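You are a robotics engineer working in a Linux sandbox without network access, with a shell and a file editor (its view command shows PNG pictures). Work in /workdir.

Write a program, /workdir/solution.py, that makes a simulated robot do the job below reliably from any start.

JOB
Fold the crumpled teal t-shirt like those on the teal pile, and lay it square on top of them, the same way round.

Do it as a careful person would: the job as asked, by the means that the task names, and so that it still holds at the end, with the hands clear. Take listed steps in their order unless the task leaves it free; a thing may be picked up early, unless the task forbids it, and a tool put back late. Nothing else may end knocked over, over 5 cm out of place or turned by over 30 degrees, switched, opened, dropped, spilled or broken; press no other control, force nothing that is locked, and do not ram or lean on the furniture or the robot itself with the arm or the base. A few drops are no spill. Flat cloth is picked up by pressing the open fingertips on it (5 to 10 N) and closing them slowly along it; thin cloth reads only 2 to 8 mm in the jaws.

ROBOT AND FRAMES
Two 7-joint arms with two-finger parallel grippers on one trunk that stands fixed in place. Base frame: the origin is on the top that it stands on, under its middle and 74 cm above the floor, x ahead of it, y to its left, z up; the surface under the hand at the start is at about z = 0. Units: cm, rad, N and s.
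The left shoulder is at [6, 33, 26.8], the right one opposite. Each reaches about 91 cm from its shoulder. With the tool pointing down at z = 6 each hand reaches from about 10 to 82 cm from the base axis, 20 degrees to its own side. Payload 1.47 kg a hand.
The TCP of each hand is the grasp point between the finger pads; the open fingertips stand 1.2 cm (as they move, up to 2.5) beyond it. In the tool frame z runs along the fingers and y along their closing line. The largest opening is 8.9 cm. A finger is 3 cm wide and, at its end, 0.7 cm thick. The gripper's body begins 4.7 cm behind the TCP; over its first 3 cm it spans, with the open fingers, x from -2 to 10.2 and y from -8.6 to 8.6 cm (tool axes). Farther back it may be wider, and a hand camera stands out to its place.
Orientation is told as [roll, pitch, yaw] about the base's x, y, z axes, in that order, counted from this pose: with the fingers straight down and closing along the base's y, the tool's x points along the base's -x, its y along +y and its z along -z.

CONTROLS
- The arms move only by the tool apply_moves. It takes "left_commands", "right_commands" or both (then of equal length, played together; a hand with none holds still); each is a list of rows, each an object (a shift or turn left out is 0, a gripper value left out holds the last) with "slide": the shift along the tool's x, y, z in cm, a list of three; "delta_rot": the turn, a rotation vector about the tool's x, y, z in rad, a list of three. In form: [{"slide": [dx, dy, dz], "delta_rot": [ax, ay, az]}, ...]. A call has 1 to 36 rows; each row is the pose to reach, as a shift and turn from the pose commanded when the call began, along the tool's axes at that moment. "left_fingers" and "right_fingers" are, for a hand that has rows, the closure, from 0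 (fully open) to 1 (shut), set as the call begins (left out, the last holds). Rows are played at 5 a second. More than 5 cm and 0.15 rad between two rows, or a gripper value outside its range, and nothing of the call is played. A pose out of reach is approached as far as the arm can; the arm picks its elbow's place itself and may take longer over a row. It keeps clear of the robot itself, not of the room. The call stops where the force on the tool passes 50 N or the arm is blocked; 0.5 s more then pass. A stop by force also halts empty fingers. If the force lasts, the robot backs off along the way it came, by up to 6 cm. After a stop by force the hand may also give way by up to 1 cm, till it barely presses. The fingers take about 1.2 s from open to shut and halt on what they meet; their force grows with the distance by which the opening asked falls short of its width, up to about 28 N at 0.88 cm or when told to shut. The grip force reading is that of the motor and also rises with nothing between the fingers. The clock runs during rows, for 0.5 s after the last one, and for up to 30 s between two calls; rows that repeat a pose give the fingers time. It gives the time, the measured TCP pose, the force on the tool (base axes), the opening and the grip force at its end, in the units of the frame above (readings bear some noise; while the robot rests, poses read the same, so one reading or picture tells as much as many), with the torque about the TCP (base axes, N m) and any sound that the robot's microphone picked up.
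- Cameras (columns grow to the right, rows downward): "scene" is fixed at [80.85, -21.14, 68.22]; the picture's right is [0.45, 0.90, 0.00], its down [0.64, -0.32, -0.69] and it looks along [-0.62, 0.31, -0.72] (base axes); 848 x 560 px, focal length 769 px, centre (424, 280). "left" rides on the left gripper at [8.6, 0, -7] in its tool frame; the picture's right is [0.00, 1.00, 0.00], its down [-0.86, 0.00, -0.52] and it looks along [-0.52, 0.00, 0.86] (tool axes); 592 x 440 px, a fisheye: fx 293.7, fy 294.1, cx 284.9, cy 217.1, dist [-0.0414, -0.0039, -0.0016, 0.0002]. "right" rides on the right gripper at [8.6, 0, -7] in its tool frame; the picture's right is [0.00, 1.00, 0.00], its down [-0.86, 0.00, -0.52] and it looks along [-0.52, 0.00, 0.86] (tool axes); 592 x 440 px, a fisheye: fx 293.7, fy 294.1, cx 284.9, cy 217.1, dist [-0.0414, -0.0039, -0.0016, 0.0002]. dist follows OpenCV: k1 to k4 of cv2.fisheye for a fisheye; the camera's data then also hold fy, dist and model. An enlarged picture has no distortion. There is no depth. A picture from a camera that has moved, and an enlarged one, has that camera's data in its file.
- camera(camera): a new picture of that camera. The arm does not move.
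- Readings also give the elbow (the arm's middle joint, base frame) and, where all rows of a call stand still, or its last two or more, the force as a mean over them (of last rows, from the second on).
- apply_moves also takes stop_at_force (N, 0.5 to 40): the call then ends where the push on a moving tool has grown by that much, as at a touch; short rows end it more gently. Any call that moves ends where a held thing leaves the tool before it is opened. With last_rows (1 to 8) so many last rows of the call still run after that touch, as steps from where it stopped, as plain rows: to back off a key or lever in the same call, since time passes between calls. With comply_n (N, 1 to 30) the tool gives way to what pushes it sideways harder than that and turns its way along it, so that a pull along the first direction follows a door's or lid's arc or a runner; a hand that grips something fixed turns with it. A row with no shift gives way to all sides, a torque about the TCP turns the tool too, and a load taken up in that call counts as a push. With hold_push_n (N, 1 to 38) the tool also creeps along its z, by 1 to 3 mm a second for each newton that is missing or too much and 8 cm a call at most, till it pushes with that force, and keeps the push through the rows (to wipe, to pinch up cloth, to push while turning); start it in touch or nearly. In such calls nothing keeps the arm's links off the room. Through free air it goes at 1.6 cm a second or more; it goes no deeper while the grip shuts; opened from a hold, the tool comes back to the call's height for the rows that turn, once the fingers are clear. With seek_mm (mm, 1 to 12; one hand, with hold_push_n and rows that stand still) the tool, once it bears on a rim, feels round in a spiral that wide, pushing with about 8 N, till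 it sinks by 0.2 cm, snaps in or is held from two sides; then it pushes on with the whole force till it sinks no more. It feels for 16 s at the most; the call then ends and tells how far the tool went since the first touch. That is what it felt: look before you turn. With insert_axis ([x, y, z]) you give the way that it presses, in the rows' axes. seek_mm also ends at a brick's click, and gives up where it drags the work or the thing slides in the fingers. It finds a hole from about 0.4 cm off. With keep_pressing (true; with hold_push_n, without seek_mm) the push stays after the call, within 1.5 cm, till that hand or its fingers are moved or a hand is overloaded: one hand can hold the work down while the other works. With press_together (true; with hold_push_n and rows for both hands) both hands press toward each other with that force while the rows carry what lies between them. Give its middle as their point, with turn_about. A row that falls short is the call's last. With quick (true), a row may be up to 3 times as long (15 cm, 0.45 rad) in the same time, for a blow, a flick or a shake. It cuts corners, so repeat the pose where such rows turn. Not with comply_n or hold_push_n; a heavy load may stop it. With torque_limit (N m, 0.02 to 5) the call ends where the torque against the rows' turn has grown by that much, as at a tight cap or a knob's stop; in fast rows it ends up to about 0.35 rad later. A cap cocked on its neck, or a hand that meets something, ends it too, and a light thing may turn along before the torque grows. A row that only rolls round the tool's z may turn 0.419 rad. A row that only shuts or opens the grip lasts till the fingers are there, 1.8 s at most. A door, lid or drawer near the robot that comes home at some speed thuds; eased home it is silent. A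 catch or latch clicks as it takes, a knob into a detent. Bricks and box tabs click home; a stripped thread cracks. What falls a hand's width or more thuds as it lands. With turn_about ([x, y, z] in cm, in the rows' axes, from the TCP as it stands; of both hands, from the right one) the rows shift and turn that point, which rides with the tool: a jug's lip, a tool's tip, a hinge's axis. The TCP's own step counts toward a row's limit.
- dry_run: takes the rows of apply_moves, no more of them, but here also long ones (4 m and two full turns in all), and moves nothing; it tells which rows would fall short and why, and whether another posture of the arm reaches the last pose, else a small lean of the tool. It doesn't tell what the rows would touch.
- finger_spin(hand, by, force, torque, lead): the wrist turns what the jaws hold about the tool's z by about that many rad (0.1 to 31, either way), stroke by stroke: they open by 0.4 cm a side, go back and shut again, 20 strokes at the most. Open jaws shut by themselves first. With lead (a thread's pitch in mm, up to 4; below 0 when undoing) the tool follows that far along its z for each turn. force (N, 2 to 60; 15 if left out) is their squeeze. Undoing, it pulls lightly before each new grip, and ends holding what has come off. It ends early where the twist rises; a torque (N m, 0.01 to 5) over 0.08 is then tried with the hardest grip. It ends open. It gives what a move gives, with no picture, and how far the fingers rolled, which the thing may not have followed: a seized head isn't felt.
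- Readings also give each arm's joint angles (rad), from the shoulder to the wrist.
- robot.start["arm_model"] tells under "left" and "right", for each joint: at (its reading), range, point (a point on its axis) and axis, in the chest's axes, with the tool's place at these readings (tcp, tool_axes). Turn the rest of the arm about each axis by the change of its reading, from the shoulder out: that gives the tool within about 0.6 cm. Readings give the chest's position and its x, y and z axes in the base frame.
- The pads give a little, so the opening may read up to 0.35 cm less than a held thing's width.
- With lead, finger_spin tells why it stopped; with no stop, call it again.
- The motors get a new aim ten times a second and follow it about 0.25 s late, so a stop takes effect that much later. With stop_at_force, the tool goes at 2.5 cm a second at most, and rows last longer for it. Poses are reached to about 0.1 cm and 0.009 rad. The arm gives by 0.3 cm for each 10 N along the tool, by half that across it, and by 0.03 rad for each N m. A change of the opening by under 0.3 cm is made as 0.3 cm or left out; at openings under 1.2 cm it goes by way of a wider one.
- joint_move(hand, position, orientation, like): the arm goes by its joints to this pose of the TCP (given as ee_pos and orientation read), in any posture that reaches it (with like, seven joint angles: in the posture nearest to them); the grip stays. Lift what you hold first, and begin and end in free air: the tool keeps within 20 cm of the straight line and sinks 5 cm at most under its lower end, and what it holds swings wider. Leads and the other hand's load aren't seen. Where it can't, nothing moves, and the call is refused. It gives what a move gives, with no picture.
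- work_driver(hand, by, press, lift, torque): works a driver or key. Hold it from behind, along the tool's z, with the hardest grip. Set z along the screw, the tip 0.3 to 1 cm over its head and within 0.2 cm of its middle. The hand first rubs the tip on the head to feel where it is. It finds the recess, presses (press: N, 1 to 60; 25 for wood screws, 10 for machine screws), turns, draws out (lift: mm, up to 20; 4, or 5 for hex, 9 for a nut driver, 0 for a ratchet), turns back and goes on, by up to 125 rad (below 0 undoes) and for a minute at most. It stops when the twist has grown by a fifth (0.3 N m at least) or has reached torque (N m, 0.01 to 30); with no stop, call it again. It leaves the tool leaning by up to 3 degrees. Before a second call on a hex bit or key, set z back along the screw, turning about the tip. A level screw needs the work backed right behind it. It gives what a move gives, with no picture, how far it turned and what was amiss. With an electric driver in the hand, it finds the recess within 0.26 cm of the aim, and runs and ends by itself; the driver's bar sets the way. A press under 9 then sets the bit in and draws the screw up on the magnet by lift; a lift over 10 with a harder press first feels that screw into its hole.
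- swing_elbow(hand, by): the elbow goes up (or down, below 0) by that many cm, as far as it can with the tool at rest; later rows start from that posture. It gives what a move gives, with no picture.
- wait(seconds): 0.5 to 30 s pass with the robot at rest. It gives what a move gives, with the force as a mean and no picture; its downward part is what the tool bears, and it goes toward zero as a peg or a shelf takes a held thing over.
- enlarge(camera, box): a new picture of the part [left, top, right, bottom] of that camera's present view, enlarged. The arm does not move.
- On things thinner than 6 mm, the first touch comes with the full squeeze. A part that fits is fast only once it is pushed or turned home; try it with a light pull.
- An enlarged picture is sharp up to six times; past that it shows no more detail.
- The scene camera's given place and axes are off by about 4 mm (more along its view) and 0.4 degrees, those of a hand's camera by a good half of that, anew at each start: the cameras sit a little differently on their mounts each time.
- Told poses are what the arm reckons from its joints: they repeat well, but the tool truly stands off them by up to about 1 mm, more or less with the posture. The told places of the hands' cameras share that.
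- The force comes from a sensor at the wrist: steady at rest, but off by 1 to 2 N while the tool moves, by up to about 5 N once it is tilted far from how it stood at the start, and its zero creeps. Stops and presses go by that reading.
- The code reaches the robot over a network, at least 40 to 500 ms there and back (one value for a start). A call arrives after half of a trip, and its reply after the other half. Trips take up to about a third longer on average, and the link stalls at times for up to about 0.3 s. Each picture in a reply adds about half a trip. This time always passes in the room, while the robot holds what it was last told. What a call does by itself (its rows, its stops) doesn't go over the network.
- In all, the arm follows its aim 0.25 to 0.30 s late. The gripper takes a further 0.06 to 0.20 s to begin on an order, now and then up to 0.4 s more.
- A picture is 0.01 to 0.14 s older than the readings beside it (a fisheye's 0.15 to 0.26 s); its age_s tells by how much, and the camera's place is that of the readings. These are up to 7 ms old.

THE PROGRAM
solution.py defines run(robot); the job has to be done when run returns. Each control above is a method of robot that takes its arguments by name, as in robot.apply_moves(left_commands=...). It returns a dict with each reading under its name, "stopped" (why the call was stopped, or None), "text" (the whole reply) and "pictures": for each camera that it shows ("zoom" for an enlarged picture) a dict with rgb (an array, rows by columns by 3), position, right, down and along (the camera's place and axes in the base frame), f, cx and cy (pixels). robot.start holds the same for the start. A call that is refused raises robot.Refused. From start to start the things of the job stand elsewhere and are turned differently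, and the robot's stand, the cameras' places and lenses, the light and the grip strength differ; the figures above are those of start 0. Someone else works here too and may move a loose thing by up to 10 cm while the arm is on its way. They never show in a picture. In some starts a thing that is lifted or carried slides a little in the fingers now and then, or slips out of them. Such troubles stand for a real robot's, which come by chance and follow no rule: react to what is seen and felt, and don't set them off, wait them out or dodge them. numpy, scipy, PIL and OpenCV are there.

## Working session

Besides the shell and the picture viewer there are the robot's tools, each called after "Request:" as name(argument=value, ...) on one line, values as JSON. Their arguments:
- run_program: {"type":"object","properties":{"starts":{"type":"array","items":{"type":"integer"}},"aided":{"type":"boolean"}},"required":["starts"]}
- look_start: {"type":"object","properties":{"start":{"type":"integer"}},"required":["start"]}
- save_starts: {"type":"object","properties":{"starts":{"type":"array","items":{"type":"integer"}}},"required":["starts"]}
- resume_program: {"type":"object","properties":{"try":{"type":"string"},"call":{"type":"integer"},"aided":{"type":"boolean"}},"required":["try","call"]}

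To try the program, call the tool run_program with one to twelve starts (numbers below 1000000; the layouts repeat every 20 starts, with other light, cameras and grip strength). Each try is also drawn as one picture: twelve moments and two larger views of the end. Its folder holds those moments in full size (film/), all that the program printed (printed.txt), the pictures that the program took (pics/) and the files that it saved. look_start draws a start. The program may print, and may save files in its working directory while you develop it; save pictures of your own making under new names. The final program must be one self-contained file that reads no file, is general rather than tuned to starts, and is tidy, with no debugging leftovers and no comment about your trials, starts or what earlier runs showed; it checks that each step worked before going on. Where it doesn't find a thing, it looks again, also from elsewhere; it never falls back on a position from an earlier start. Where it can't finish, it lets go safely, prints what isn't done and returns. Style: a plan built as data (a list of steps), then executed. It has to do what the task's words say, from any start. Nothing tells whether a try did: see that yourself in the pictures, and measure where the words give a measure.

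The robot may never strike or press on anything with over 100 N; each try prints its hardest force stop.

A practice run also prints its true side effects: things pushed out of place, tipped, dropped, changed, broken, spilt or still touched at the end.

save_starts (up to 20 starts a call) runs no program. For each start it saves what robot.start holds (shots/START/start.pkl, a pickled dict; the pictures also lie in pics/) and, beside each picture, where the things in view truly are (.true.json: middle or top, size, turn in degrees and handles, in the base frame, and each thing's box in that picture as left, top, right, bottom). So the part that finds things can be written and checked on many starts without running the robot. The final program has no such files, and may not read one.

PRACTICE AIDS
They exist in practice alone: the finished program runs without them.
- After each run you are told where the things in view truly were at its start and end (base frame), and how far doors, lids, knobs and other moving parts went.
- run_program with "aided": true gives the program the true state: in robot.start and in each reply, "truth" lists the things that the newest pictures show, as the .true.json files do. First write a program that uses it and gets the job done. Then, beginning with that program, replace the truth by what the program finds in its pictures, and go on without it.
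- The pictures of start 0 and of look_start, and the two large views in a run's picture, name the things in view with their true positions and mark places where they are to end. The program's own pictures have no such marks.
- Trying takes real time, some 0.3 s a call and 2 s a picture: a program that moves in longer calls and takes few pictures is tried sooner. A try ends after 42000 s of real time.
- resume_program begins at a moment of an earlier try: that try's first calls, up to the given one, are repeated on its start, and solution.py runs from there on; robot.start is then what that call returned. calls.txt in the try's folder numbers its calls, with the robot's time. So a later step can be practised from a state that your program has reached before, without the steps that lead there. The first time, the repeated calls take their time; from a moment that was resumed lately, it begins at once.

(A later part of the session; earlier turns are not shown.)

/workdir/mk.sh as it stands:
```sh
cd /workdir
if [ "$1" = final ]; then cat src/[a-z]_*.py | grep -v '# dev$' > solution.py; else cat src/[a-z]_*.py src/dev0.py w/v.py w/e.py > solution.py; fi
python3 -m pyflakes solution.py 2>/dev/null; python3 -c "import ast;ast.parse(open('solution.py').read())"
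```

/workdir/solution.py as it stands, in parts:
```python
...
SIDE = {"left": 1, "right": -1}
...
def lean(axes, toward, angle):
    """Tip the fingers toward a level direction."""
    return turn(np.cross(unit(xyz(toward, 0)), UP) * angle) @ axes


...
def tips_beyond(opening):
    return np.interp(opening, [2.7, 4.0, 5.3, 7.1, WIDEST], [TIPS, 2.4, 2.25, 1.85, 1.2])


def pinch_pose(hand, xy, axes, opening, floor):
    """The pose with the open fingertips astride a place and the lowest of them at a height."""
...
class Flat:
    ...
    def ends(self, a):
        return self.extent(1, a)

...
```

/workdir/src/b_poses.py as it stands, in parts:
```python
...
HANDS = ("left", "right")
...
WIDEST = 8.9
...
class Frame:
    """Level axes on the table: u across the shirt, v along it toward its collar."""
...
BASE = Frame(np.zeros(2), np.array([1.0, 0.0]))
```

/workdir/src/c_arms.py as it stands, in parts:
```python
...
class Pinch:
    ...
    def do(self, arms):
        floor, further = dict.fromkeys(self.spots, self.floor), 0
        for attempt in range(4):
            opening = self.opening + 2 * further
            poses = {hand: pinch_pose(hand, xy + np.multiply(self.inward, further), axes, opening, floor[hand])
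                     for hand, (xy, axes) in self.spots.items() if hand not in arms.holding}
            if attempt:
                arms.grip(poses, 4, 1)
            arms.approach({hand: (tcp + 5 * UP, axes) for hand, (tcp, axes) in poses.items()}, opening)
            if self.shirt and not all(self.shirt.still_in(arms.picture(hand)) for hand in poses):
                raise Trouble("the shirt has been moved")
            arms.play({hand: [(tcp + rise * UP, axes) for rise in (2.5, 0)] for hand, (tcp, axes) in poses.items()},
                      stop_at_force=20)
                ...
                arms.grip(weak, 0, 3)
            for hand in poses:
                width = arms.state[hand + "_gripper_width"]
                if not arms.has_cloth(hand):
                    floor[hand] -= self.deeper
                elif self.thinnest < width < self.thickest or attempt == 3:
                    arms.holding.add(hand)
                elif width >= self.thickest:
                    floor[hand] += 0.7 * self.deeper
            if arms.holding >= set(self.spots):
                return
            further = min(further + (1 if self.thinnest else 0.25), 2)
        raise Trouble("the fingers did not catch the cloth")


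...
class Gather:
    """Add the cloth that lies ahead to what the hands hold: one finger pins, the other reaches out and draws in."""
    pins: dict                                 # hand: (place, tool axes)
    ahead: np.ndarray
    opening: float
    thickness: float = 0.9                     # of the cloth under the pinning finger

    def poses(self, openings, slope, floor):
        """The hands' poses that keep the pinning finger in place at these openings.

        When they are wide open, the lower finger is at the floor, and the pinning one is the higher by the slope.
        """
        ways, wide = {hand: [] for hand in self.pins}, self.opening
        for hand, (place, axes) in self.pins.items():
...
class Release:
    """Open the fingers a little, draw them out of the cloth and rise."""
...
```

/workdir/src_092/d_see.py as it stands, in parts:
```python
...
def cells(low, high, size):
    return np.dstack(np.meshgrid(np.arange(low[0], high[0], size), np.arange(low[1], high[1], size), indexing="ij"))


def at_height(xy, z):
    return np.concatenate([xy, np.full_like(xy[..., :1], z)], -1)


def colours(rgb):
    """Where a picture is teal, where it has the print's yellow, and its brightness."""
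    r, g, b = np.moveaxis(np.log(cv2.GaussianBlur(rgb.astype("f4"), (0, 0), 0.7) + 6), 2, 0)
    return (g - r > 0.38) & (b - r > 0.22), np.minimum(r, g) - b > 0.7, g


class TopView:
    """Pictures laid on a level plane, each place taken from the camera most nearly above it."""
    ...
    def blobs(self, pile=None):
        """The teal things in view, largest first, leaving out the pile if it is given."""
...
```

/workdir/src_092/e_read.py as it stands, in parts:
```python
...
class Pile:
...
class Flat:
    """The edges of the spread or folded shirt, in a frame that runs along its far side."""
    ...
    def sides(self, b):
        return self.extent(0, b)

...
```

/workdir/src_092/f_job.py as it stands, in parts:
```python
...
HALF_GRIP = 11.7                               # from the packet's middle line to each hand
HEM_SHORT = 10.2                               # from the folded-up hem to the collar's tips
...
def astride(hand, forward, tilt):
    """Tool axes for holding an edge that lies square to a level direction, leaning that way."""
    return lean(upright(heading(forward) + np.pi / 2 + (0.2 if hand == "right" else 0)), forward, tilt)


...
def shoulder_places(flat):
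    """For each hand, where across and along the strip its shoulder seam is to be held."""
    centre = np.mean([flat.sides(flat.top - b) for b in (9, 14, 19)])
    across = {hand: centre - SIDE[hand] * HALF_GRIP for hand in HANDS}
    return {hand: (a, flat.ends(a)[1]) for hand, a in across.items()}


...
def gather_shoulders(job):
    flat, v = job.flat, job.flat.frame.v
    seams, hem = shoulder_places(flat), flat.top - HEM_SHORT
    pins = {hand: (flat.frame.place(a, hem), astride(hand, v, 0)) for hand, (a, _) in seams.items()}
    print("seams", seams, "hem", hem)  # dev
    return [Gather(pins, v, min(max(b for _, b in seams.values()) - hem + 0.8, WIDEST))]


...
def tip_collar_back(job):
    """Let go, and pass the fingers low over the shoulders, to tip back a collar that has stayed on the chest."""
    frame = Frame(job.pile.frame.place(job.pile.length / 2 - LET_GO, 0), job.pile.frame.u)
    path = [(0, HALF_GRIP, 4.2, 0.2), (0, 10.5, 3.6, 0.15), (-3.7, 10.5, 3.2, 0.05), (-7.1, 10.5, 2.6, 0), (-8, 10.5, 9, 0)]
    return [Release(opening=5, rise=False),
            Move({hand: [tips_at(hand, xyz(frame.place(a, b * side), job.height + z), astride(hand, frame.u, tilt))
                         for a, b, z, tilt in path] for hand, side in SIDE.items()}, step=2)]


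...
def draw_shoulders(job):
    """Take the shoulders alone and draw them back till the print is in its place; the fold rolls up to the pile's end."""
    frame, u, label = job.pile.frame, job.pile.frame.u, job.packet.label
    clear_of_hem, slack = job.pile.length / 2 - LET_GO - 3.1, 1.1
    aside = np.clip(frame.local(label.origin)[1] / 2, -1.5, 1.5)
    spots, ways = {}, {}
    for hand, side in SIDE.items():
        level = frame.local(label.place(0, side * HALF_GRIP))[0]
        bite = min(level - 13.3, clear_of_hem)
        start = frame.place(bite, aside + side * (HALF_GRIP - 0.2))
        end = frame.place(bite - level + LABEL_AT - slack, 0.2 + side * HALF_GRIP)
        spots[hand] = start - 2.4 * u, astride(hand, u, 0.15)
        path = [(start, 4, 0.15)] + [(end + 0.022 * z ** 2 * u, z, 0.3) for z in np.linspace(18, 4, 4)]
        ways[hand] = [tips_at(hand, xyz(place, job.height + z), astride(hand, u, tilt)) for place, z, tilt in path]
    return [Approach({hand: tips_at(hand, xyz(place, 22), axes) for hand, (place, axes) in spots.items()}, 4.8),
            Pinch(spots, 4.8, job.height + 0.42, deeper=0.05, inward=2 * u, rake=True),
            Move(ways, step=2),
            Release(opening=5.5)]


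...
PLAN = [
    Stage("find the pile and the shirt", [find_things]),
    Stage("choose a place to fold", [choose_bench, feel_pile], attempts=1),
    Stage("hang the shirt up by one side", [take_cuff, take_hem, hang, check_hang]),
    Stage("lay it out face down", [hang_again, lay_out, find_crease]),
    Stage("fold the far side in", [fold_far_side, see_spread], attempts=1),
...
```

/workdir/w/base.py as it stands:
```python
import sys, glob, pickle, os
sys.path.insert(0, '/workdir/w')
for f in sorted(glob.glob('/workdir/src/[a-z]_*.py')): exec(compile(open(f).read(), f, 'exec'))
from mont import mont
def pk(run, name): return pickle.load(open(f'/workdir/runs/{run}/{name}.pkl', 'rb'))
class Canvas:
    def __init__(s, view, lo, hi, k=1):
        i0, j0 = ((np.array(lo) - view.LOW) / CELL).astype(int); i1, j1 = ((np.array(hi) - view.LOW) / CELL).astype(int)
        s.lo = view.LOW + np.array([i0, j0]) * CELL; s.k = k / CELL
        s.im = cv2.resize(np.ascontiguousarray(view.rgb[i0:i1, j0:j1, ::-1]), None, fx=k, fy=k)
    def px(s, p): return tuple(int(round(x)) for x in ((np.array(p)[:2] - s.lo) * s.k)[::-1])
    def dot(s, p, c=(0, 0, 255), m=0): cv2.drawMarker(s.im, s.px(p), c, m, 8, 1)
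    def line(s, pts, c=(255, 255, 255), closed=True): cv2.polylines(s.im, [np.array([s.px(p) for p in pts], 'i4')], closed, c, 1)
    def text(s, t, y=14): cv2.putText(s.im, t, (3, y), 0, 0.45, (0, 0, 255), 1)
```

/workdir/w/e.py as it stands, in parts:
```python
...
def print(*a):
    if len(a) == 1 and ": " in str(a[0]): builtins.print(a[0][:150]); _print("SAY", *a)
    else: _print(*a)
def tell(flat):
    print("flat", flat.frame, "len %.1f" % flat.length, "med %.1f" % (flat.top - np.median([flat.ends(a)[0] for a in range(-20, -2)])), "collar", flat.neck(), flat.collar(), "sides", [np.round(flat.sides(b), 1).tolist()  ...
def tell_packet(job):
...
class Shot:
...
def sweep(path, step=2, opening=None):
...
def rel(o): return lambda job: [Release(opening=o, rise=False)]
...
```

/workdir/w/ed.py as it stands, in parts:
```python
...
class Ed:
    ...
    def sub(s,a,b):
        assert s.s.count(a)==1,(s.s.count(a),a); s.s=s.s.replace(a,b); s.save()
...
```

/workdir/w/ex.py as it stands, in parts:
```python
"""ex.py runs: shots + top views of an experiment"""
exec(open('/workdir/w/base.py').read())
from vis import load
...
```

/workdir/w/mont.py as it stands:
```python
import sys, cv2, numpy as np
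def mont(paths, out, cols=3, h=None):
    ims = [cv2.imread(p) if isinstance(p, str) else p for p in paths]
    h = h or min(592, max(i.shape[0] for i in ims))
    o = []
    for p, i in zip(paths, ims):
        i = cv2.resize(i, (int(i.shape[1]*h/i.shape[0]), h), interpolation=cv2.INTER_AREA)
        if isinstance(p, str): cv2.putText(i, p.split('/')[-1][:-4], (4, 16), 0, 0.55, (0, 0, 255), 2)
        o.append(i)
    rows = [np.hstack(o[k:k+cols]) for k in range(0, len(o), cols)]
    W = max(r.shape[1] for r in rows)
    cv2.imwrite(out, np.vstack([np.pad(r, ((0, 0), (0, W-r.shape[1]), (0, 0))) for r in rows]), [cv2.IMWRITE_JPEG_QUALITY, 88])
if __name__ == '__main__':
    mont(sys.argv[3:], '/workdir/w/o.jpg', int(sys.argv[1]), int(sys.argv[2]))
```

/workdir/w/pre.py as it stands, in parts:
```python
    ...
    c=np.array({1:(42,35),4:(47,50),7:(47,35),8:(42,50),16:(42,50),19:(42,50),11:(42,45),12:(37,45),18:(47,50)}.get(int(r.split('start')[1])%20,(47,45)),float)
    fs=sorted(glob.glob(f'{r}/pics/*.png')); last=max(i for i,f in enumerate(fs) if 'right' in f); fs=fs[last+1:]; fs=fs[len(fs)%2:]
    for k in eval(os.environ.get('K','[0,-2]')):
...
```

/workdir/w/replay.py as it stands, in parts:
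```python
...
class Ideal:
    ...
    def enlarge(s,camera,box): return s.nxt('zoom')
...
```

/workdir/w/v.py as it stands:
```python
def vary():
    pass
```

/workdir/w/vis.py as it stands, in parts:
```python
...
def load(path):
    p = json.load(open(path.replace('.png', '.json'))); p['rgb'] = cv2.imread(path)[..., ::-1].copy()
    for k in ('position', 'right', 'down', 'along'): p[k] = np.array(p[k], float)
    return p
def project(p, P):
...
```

View /workdir/w/o.jpg

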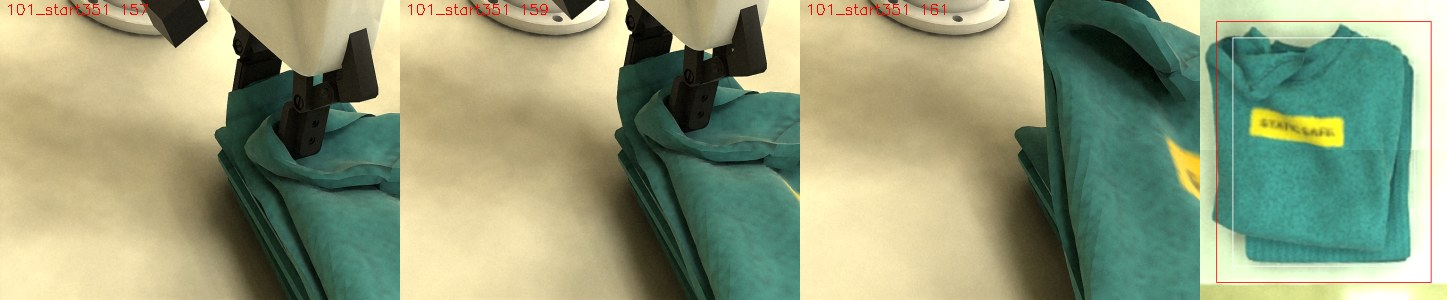

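```bash
cd /workdir; cat > w/ga.py <<'E'
"""ga.py runs: collar end of the strip at the last look, with the gather's fingers"""
exec(open('/workdir/w/base.py').read())
from vis import load
ims=[]
for r in sys.argv[1:]:
    c=np.array({1:(42,35),4:(47,50),7:(47,35),8:(42,50),16:(42,50),19:(42,50),11:(42,45),12:(37,45),18:(47,50)}.get(int(r.split('start')[1])%20,(47,45)),float)
    pile = Pile(Frame(c + (0.4, 0), BASE.u), 35.3, 28.2, 3.5); bench = Frame(np.array([min(43.5, c[0] + 6), min(c[1] - 19.4, 26)]), BASE.u)
    fs=sorted(glob.glob(f'{r}/pics/*.png')); last=max(i for i,f in enumerate(fs) if 'right' in f)
    ps=[load(f) for f in fs[last-1:last+1]]
    flat=Flat(TopView(ps,0.6).blobs(pile)[0],bench); F=flat.frame; seams=shoulder_places(flat); hem=flat.top-HEM_SHORT
    op=min(max(b for _,b in seams.values())-hem+0.8,WIDEST)
    print(r[5:],{h:round(b-hem,1) for h,(a,b) in seams.items()},'open %.1f'%op,'width %.1f'%np.ptp(flat.sides(flat.top-12)),'len %.1f'%flat.length)
    g=cells((-33,-22),(5,4),0.1); xy=F.origin+g[...,:1]*F.u+g[...,1:]*F.v
    im=cv2.remap(ps[0]['rgb'],*project(ps[0],at_height(xy,0.8)),cv2.INTER_CUBIC)
    im=np.ascontiguousarray(np.clip(im*(np.array([65,145,130])/np.median(im[colours(im)[0]],0)),0,255).astype('u1')[...,::-1].transpose(1,0,2)[::-1])
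    for h,(a,b) in seams.items():
        for y in (hem,hem+op): cv2.line(im,(int((a+31.5)*10),int((4-y)*10)),(int((a+34.5)*10),int((4-y)*10)),(0,0,255),1)
    cv2.putText(im,r[-3:],(4,14),0,0.5,(0,0,255),1); ims.append(im)
mont(ims,'/workdir/w/o.jpg',4,260)
E
python3 w/ga.py runs/092_* | sed 's/np.float64//g'
```

```text
092_start346 {'left': (8.4), 'right': (-2.5)} open 8.9 width 23.1 len 37.2
092_start347 {'left': (0.2), 'right': (-2.0)} open 1.0 width 24.0 len 37.7
092_start348 {'left': (2.5), 'right': (-1.9)} open 3.3 width 24.4 len 38.9
092_start349 {'left': (8.7), 'right': (3.5)} open 8.9 width 29.1 len 30.4
092_start350 {'left': (2.0), 'right': (-2.8)} open 2.8 width 22.8 len 38.4
092_start351 {'left': (9.9), 'right': (1.1)} open 8.9 width 29.2 len 33.0
092_start352 {'left': (6.1), 'right': (-1.6)} open 6.9 width 24.9 len 36.6
092_start353 {'left': (2.6), 'right': (-1.9)} open 3.4 width 24.1 len 37.7
092_start354 {'left': (7.6), 'right': (0.2)} open 8.4 width 27.2 len 34.5
092_start355 {'left': (5.0), 'right': (-0.9)} open 5.8 width 26.1 len 36.1
092_start356 {'left': (4.2), 'right': (-2.2)} open 5.0 width 23.3 len 37.3
092_start358 {'left': (5.0), 'right': (-0.5)} open 5.8 width 27.3 len 36.3
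```

View /workdir/w/o.jpg

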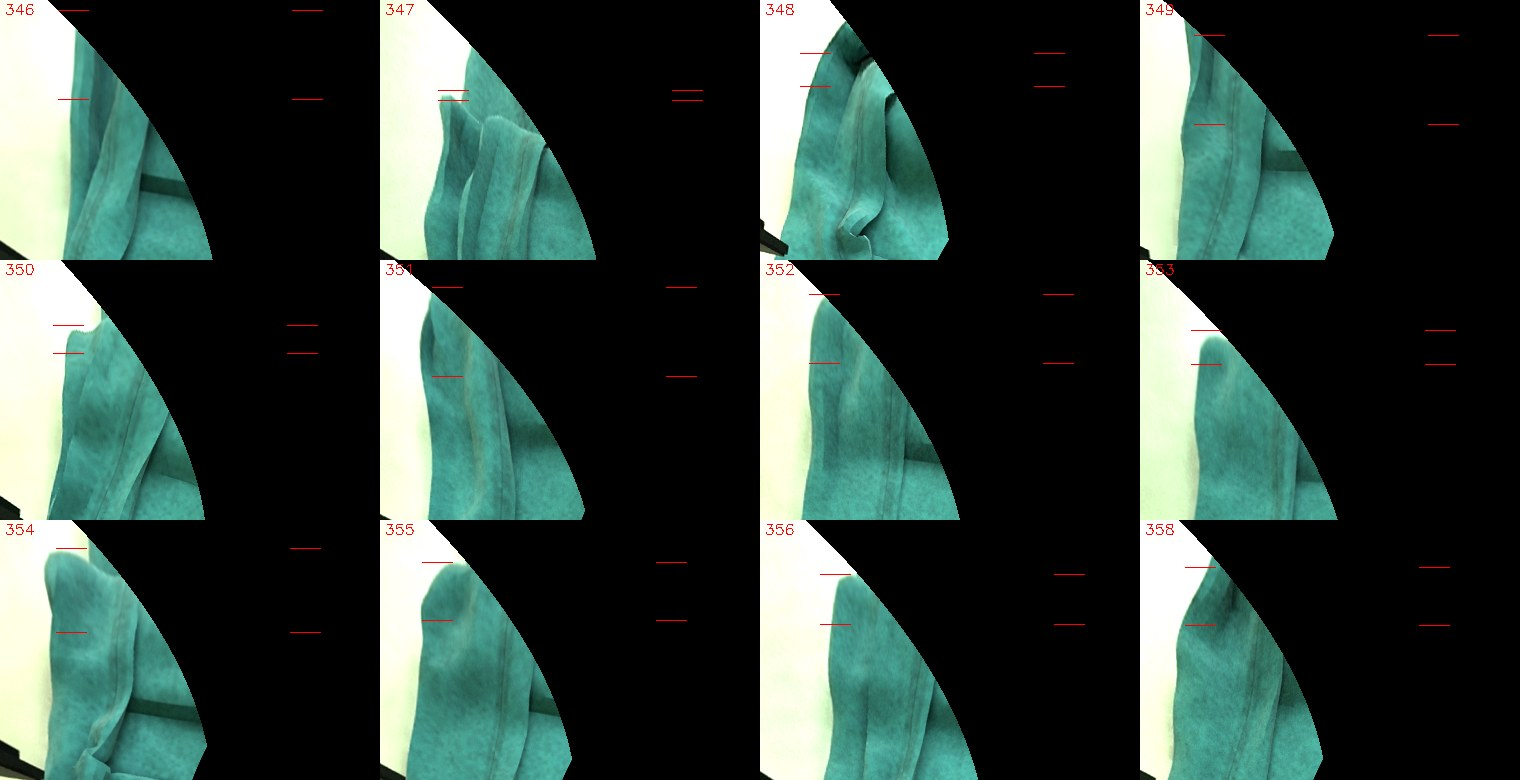

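```bash
cd /workdir; sed -i "s/last=max(i for i,f in enumerate(fs) if 'right' in f)/last=max(i for i,f in enumerate(fs) if 'right' in f and load(f)['position'][2]>35)/" w/ga.py; python3 w/ga.py runs/092_* | sed 's/np.float64//g'
```

```text
092_start346 {'left': (7.7), 'right': (8.2)} open 8.9 width 27.8 len 53.1
092_start347 {'left': (8.1), 'right': (7.5)} open 8.9 width 27.6 len 42.3
092_start348 {'left': (7.1), 'right': (8.2)} open 8.9 width 29.4 len 52.8
092_start349 {'left': (7.7), 'right': (8.0)} open 8.8 width 28.8 len 53.2
092_start350 {'left': (7.3), 'right': (7.8)} open 8.6 width 30.0 len 53.7
092_start351 {'left': (7.3), 'right': (7.9)} open 8.7 width 28.0 len 52.6
092_start352 {'left': (8.0), 'right': (8.2)} open 8.9 width 28.0 len 52.6
092_start353 {'left': (7.5), 'right': (8.4)} open 8.9 width 27.8 len 52.6
092_start354 {'left': (7.2), 'right': (8.2)} open 8.9 width 29.0 len 52.6
092_start355 {'left': (8.1), 'right': (7.7)} open 8.9 width 27.2 len 51.9
092_start356 {'left': (7.6), 'right': (7.9)} open 8.7 width 26.4 len 53.2
092_start358 {'left': (7.7), 'right': (7.8)} open 8.6 width 28.4 len 53.8
```

View /workdir/w/o.jpg

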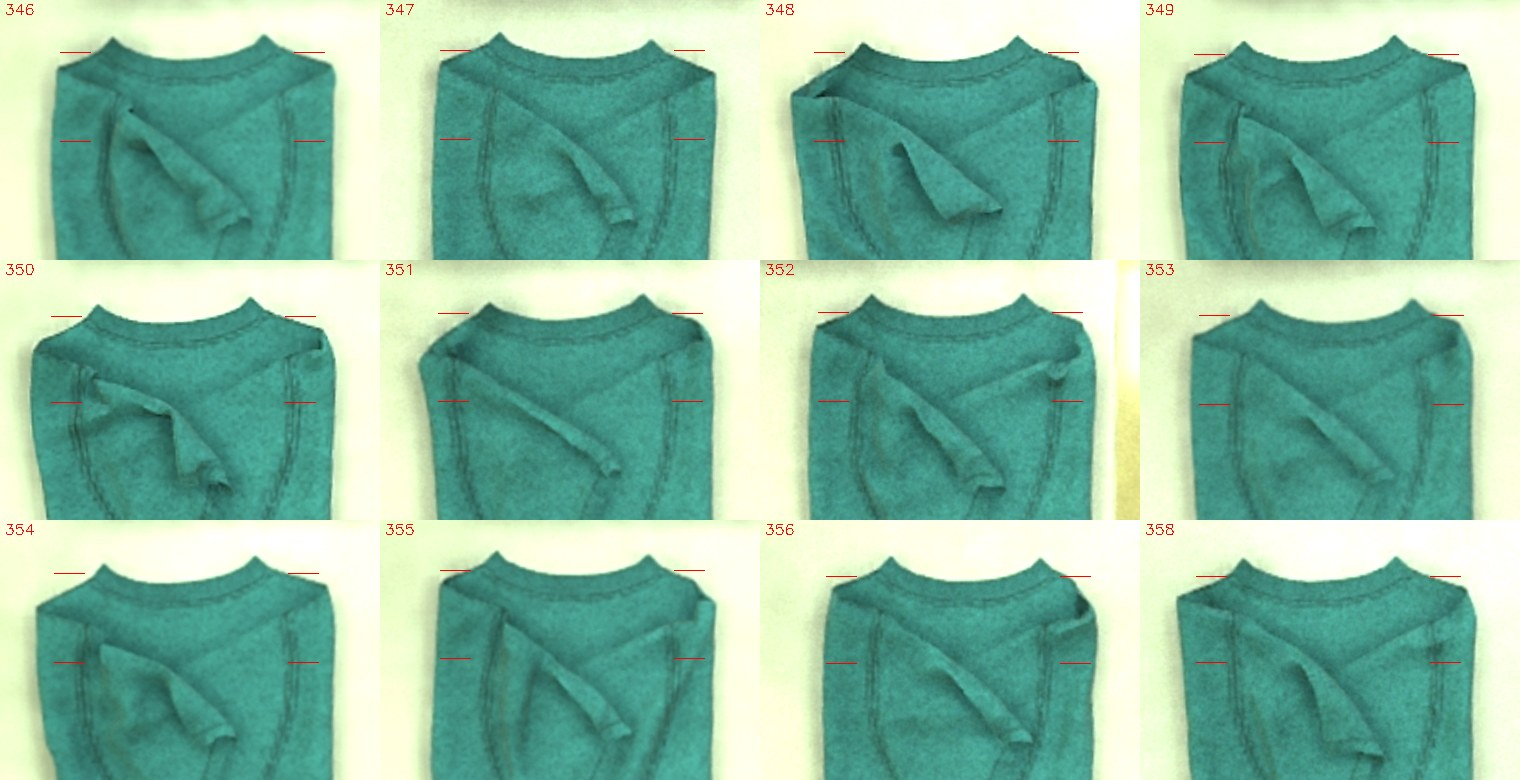

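```bash
cd /workdir; python3 w/fin.py runs/091_* runs/092_* | cut -c1-90; grep -n "HEM_SHORT\|shoulder_places\|self.opening" src/*.py
```

```text
091_start328 u -18.0..20.0 (38.0) v -14.2..16.4 (30.6) fill 0.88 h [5.  6.4 7.6] top 0 nec
091_start329 u -17.0..19.8 (36.8) v -14.8..15.0 (29.8) fill 0.89 h [5.2 6.  6.8] top 0 nec
091_start330 u -18.0..18.2 (36.2) v -13.8..14.8 (28.5) fill 0.92 h [4.8 5.6 6.4] top 0 nec
091_start331 u -18.8..18.4 (37.1) v -15.1..15.2 (30.4) fill 0.91 h [5.4 6.4 7.4] top 0 nec
091_start332 u -16.2..20.0 (36.2) v -15.2..14.1 (29.4) fill 0.92 h [5.2 6.4 7.2] top 0 nec
091_start333 u -17.2..20.2 (37.5) v -14.8..14.1 (28.9) fill 0.90 h [5.6 6.8 7.6] top 0 nec
091_start334 u -18.4..19.4 (37.8) v -16.0..13.8 (29.8) fill 0.86 h [5.2 6.4 7.4] top 0 nec
091_start336 u -17.6..19.0 (36.6) v -15.5..13.8 (29.2) fill 0.92 h [5.6 6.4 7.2] top 0 nec
091_start338 u -18.0..19.1 (37.1) v -13.9..14.8 (28.6) fill 0.91 h [4.8 6.  6.8] top 0 nec
091_start339 u -16.8..19.9 (36.6) v -13.8..15.2 (29.0) fill 0.92 h [4.8 6.4 7.6] top 0 nec
091_start341 u -18.2..18.9 (37.1) v -15.0..15.2 (30.2) fill 0.92 h [4.6 5.6 6.4] top 0 nec
091_start344 u -18.2..17.5 (35.8) v -14.9..14.9 (29.8) fill 0.91 h [5.6 6.4 7.4] top 0 nec
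092_start346 u -17.4..20.0 (37.4) v -15.4..14.4 (29.8) fill 0.88 h [5.  6.  7.2] top 0 nec
092_start347 u -18.0..17.5 (35.5) v -16.1..13.5 (29.6) fill 0.90 h [5.6 6.2 7. ] top 0 nec
092_start348 u -17.8..18.6 (36.4) v -15.9..15.5 (31.4) fill 0.88 h [5.8 7.  7.8] top 0 nec
092_start349 u -17.4..19.1 (36.5) v -15.1..15.5 (30.6) fill 0.92 h [5.  6.4 7.2] top 0 nec
092_start350 u -18.6..19.4 (38.0) v -15.8..14.1 (29.9) fill 0.91 h [5.4 6.4 7. ] top 0 nec
092_start351 u -17.6..17.1 (34.8) v -15.4..14.5 (29.9) fill 0.90 h [5.8 6.6 7.4] top 0 nec
092_start352 u -18.2..18.4 (36.6) v -15.1..14.2 (29.4) fill 0.92 h [5.  6.  6.8] top 0 nec
092_start353 u -17.9..18.6 (36.5) v -15.4..14.6 (30.0) fill 0.90 h [4.8 5.4 6.2] top 0 nec
092_start354 u -16.8..17.8 (34.5) v -15.9..14.9 (30.8) fill 0.92 h [5.6 6.4 8. ] top 0 nec
092_start355 u -16.9..20.2 (37.1) v -14.2..15.9 (30.1) fill 0.88 h [5.2 6.4 7.2] top 0 nec
092_start356 u -18.5..18.4 (36.9) v -13.6..14.8 (28.4) fill 0.92 h [5.2 5.6 6.4] top 0 nec
092_start358 u -17.1..19.2 (36.4) v -13.5..16.4 (29.9) fill 0.90 h [5.6 6.4 7.2] top 0 nec
src/c_arms.py:181:        arms.approach(self.poses, self.opening)
src/c_arms.py:200:            opening = self.opening + 2 * further
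src/c_arms.py:245:        ways, wide = {hand: [] for hand in self.pins}, self.opening
src/c_arms.py:255:        openings = np.clip(np.arange(1.5, self.opening + 4.5, 1.5), 0, self.opening)
src/c_arms.py:258:            for opening in np.linspace(0, self.opening, 5)[1:]:
src/c_arms.py:260:            down = self.poses([self.opening], self.thickness, floor)
src/c_arms.py:262:            arms.move(self.poses(self.opening - openings, self.thickness, floor), 0)
src/c_arms.py:296:        arms.grip(self.hands, self.opening, 2 if self.opening < 4 else 4)
src/f_job.py:10:HEM_SHORT = 10.2                               # from the folded-up hem to the collar's tips
src/f_job.py:335:def shoulder_places(flat):
src/f_job.py:346:    for (hand, (across, _)), side in zip(shoulder_places(flat).items(), flat.sides(flat.end + 4)):
src/f_job.py:348:        start, end = frame.place(a, flat.ends(a)[0] + 0.4), frame.place(across, flat.top - HEM_SHORT)
src/f_job.py:361:    seams, hem = shoulder_places(flat), flat.top - HEM_SHORT
src/f_job.py:371:    middle = job.flat.frame.place(np.mean([a for a, _ in shoulder_places(job.flat).values()]), job.flat.top - HEM_SHORT)
```

```bash
cd /workdir/w; cat > x.py <<'E'
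from ed import Ed
j=Ed('f_job.py')
j.sub('''HEM_SHORT = 10.2                               # from the folded-up hem to the collar's tips
LET_GO = 25.8 ''','''HEM_SHORT = {"left": 8.0, "right": 7.5}        # from the folded-up hem to each shoulder seam
LET_GO = 25.5 ''')
j.sub('''def shoulder_places(flat):
    """For each hand, where across and along the strip its shoulder seam is to be held."""''','''def hem_places(flat):
    """Where each hand lays the hem: so near the shoulder seam that its open fingers span both."""''')
j.sub('''    return {hand: (a, flat.ends(a)[1]) for hand, a in across.items()}''','''    return {hand: flat.frame.place(a, flat.ends(a + SIDE[hand])[1] - HEM_SHORT[hand]) for hand, a in across.items()}''')
j.sub('''    for (hand, (across, _)), side in zip(shoulder_places(flat).items(), flat.sides(flat.end + 4)):''','''    for (hand, end), side in zip(hem_places(flat).items(), flat.sides(flat.end + 4)):''')
j.sub('''        start, end = frame.place(a, flat.ends(a)[0] + 0.4), frame.place(across, flat.top - HEM_SHORT)''','''        start = frame.place(a, flat.ends(a)[0] + 0.4)''')
j.sub('''    flat, v = job.flat, job.flat.frame.v
    seams, hem = shoulder_places(flat), flat.top - HEM_SHORT
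    pins = {hand: (flat.frame.place(a, hem), astride(hand, v, 0)) for hand, (a, _) in seams.items()}
    print("seams", seams, "hem", hem)  # dev
    return [Gather(pins, v, min(max(b for _, b in seams.values()) - hem + 0.8, WIDEST))]''','''    v = job.flat.frame.v
    return [Gather({hand: (place, astride(hand, v, 0)) for hand, place in hem_places(job.flat).items()}, v)]''')
j.sub('''    middle = job.flat.frame.place(np.mean([a for a, _ in shoulder_places(job.flat).values()]), job.flat.top - HEM_SHORT)
    above = job.pile.frame.place(0, -3)''','''    middle, above = sum(hem_places(job.flat).values()) / 2, job.pile.frame.place(0, -3)''')
j.sub('''(-3.7, 10.5, 3.2, 0.05), (-7.1, 10.5, 2.6, 0), (-8, 10.5, 9, 0)]
    return [Release(opening=5, rise=False),''','''(-3.9, 10.5, 3.2, 0.05), (-7.3, 10.5, 2.6, 0), (-8, 10.5, 9, 0)]
    return [Release(opening=5.5, rise=False),''')
j.sub('''job.height + 0.42, deeper=0.05, inward=2 * u''','''job.height + 0.42, deeper=0.13, thickest=0.48, inward=2 * u''')
a=Ed('c_arms.py')
a.sub('''        floor, further = dict.fromkeys(self.spots, self.floor), 0
''','''        floor, back, further = dict.fromkeys(self.spots, self.floor), dict.fromkeys(self.spots, 0), 0
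''')
a.sub('''xy + np.multiply(self.inward, further), axes''','''xy + np.multiply(self.inward, further - back[hand]), axes''')
a.sub('''                    floor[hand] += 0.7 * self.deeper
''','''                    floor[hand] += 0 if self.rake else 0.7 * self.deeper
                    back[hand] += 0.9
''')
a.sub('''    ahead: np.ndarray
    opening: float
''','''    ahead: np.ndarray
''')
a.sub('''        ways, wide = {hand: [] for hand in self.pins}, self.opening
        for hand, (place, axes) in self.pins.items():
            tcp, axes = pinch_pose(hand, place + self.ahead * wide / 2, lean(axes, -self.ahead, slope / wide), wide, floor)
            for opening in openings:
                back, longer = (wide - max(opening, 0.9)) / 2, tips_beyond(opening) - tips_beyond(wide)''','''        ways = {hand: [] for hand in self.pins}
        for hand, (place, axes) in self.pins.items():
            axes = lean(axes, -self.ahead, slope / WIDEST)
            tcp, axes = pinch_pose(hand, place + self.ahead * WIDEST / 2, axes, WIDEST, floor)
            for opening in openings:
                back, longer = (WIDEST - max(opening, 0.9)) / 2, tips_beyond(opening) - tips_beyond(WIDEST)''')
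a.sub('''np.clip(np.arange(1.5, self.opening + 4.5, 1.5), 0, self.opening)''','''WIDEST - np.minimum(np.arange(1.5, WIDEST + 4.5, 1.5), WIDEST)''')
a.sub('''        openings = WIDEST -''','''        closing = WIDEST -''')
a.sub('''np.linspace(0, self.opening, 5)''','''np.linspace(0, WIDEST, 5)''')
a.sub('''self.poses([self.opening], self''','''self.poses([WIDEST], self''')
a.sub('''self.poses(self.opening - openings,''','''self.poses(closing,''')
E
python3 x.py; cd ..; sh mk.sh final; python3 w/replay.py runs/092_start346 runs/092_start346/solution.py solution.py | cut -c1-200; diff -r src src_092 | grep -c '^<'
```

```text
95 107
68 ('move', 27) 27 [32.3 14.5  3.8 55.7 14.6  3.8] [-0.    0.14 -0.   -0.01  1.08 -0.  ] 0.0
69 ('move', 2) 2 [32.3 15.1  4.2 55.7 15.3  4.3] [-0.    0.14  0.   -0.01  1.08  0.  ] 0.0
70 ('move', 1) 1 [32.3 16.3  4.1 55.7 16.4  4.1] [-0.    0.14  0.   -0.01  1.08  0.  ] 0.0
71 ('move', 1) 1 [32.3 17.4  3.7 55.7 17.6  3.7] [-0.    0.14  0.   -0.01  1.08  0.  ] 0.0
72 ('move', 1) 1 [32.3 18.7  3.  55.7 18.9  3. ] [-0.    0.14  0.   -0.01  1.08  0.  ] 0.0
73 ('move', 3) 3 [32.3 19.   1.7 55.5 19.2  1.9] [-0.    0.14  0.   -0.05  1.07  0.03] 0.39
74 ('move', 8) 8 [32.3 15.2  3.  55.2 15.2  3.1] [-0.    0.14  0.   -0.1   1.05  0.02] 0.39
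75 ('move', 3) 3 [32.3 15.2  3.  55.2 15.2  3.1] [-0.    0.14  0.   -0.1   1.05  0.02] 0.39
79 ('move', 13) 13 [38.9 56.5  9.  38.9 33.   9. ] [ 0.3  0.   0.   0.3  0.  -0. ] 0.0
80 ('move', 4) 4 [38.9 56.5  9.  38.9 33.   9. ] [ 0.3  0.   0.   0.3  0.  -0. ] 0.5
81 ('move', 11) 11 [31.8 55.3 15.4 31.7 34.  15.4] [ 0.3   0.    0.    0.28 -0.05 -0.01] 0.5
82 ('move', 8) 8 [31.8 55.3 15.4 38.5  5.3 30. ] [ 0.3  0.   0.  -0.  -0.   0. ] 0.5
83 ('move', 7) 7 [42.9 54.5 38.  38.5  5.3 30. ] [ 0.  0. -0. -0. -0.  0.] 0.5
84 ('move', 4) 4 [52.9 54.5 38.  38.5  5.3 30. ] [ 0.  0.  0. -0. -0.  0.] 0.5
85 ('move', 8) 8 [33.9 56.4 24.5 33.8 33.  24.4] [ 0.29  0.    0.    0.18  0.   -0.  ] 0.0
86 ('move', 4) 4 [34.  56.4 12.  34.  33.3 12. ] [ 0.29  0.    0.    0.18  0.   -0.  ] 0.0
87 ('move', 2) 2 [34.  56.4  7.  34.  33.3  7. ] [ 0.29  0.    0.    0.18  0.   -0.  ] 0.0
88 ('move', 6) 6 [36.4 56.4  7.1 36.4 33.3  7.1] [ 0.29  0.    0.    0.18  0.   -0.  ] 0.0
89 ('move', 19) 1 [32.  56.7 10.3 32.1 33.3 10.3] [ 4.63 -0.34 -3.21  4.42 -0.03 -3.2 ] 4.0
90 ('move', 4) 3 [32.  56.7 10.3 32.1 33.3 10.3] [ 0.94 -0.34  1.73  0.72  0.02  1.73] 1.5
91 ('move', 3) 2 [30.8 56.7 22.1 31.  33.3 22.1] [  2.12  -0.34 -15.09   1.9    0.02 -15.09] 1.5
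92 ('move', 7) 6 [30.8 56.7 22.1 38.5  5.3 30. ] [  4.77  -0.34 -14.99  -3.    28.02 -22.88] 5.5
93 ('move', 6) 1 [42.9 54.5 38.  38.5  5.3 30. ] [ -7.29   1.88 -30.88  -3.    28.02 -22.88] 4.9
94 ('move', 4) 3 [52.9 54.5 38.  38.5  5.3 30. ] [-21.23   1.88 -26.06  -6.94  28.06 -18.03] 3.43
25
```

```bash
cd /workdir; sed -i '$d' w/e.py; cat >> w/e.py <<'E'
def fake(job):
    global LET_GO
    c = CENTRE; LET_GO = 24.3
    job.packet = Pile(job.pile.frame, 35, 28, 6, Frame(c + (3.8, -0.7), BASE.u))
def left_only(job):
    steps = draw_shoulders(job)
    for d in (steps[0].poses, steps[1].spots, steps[2].ways): del d["right"]
    steps[2].ways["left"] = [(p + (2, 0, 0), r) for p, r in steps[2].ways["left"]]
    return steps
PARTS, LAST = [sweep([(0, 11.7, 2.8, 0.35)]), rel(5.5), sweep([(0, HALF_GRIP, 4.2, 0.2), (0, 10.5, 3.6, 0.15), (-3.9, 10.5, 3.2, 0.05), (-7.3, 10.5, 2.6, 0), (-8, 10.5, 9, 0), (-8, 13, 14, 0)]), shot, fake, left_only, see_packet], 0
E
sh mk.sh
```

```text
(no output)
```

Request:
resume_program(try="092_start351", call=120, aided=true)

```text
start 351: the program ran to its end; ended at 295 s after 19 calls; force stops 0; side effects: none; picture: runs/102_start351/film.png
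truly, at the start (base frame, cm): teal t-shirt middle [44.0, 2.6, 2.0], its own corners (two of the hem, then the upper outer ends) [[57.2, 3.2, 0.2], [53.3, 6.6, 0.2], [52.5, 3.5, 0.5], [48.2, 8.3, 6.8]], the middle of its top edge [38.1, -21.4, 0.8], 26% lying open; folded teal t-shirt middle [42.0, 44.9, 2.9], turned 91.0 degrees; folded teal t-shirt middle [41.4, 45.7, 0.9], turned 89.0 degrees
truly, at the end (base frame, cm): teal t-shirt middle [43.8, 45.3, 5.4], its own corners (two of the hem, then the upper outer ends) [[28.9, 37.5, 4.7], [30.4, 51.3, 4.9], [35.3, 48.7, 4.6], [38.1, 49.9, 5.6]], the middle of its top edge [30.9, 47.8, 6.0], 26% lying open; folded teal t-shirt middle [42.0, 44.9, 2.9], turned 91.0 degrees; folded teal t-shirt middle [41.4, 45.7, 0.9], turned 89.0 degrees
```

```bash
cd /workdir; python3 w/ex.py runs/102_start351; grep '^#' runs/102_start351/log.txt | sed -E 's/ j[^ ]+ e[^ ]+//g' | cut -d'|' -f1 | head -20
```

```text
102_start351 shot hem [[-13.1, -7.5], [-11.7, 8.1]] neck [-10.7   0.    6.8] top 10.0 pile [ 0.  -0.1] box [-12.3 -15.2] [18.7 13.5]
     label [-1.05  0.32] 10.0 abs [-0.65  0.32]
102_start351 packet hem [[-13.1, -7.5], [-11.6, 6.3]] neck [-11.1   2.8   6. ] top 9.1 pile [ 0.  -0.1] box [-14.4 -15. ] [17.6 13.6]
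#1 t=256 apply 32.8,56.6,8.8 o-0.35,-0.00,1.61 F0.4,-1.2,0.0 w0.71 g24 
#2 t=258 apply 32.8,56.6,8.8 o-0.35,0.00,1.61 F-0.4,-0.7,-0.6 w5.52 g0 
#3 t=263 apply 25.7,57.6,20.1 o-0.00,-0.01,1.61 F0.2,-0.3,-0.7 w5.52 g0 
#6 t=266 apply 29.8,56.2,24.5 o-0.15,0.00,1.57 F-0.2,-0.4,-0.7 w4.8 g0 
#7 t=268 apply 29.7,56.1,11.9 o-0.15,0.00,1.58 F-0.1,-0.1,-0.7 w4.8 g0 
#8 t=271 apply 29.9,56.2,6.8 o-0.15,0.00,1.57 F0.1,-0.5,1.6 w4.8 g0 
#9 t=273 apply 32.1,56.3,7.1 o-0.16,-0.00,1.57 F-3.5,0.6,7.4 w0.47 g18 
#10 t=278 apply 28.8,56.7,9.8 o-0.29,-0.00,1.57 F0.4,-0.3,-0.5 w0.4 g28 
#11 t=281 apply 28.8,56.7,9.8 o-0.29,-0.00,1.57 F-0.1,-0.3,-0.6 w5.42 g0 
#12 t=284 apply 27.6,56.7,17.9 o-0.29,-0.00,1.57 F-0.2,-0.7,-0.7 w5.42 g0 
#13 t=285 apply 27.7,56.7,19.9 o-0.29,-0.00,1.57 F0.1,-0.2,-1.2 w5.42 g0 
#14 t=286 apply 27.7,56.7,21.6 o-0.29,-0.00,1.57 F-0.4,-0.4,-0.8 w5.42 g0 
#15 t=290 apply 27.7,56.7,21.6 o-0.29,-0.00,1.57 F-0.3,-0.4,-0.8 w5.42 g0 
#16 t=292 apply 37.4,54.7,38.0 o-0.00,0.35,1.57 F0.7,0.4,-0.9 w8.83 g0 
#18 t=294 apply 47.3,54.7,38.0 o-0.00,0.35,1.57 F0.7,-0.2,-0.2 w8.83 g0 
```

View /workdir/w/o.jpg

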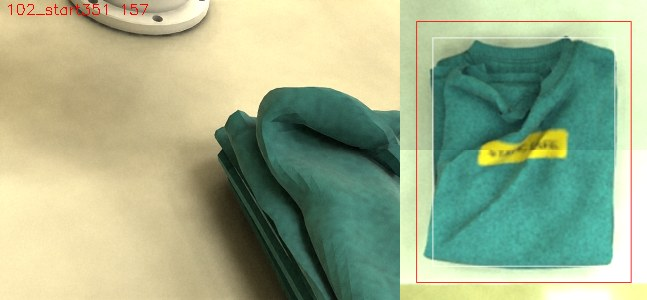

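```bash
cd /workdir; cp w/e.py w/e_exp.py; sed -i '$d' w/e.py; cat >> w/e.py <<'E'
PARTS, LAST = [], 0
class RCam:
    def do(self, arms):
        for h in HANDS: arms.robot.enlarge(camera=h, box=[130, 170, 440, 400])
def tcb(job):
    a, b = tip_collar_back(job)
    return [a, RCam(), b, Shot()]
PLAN[-2].parts[3] = tcb
E
sh mk.sh
```

```text
(no output)
```

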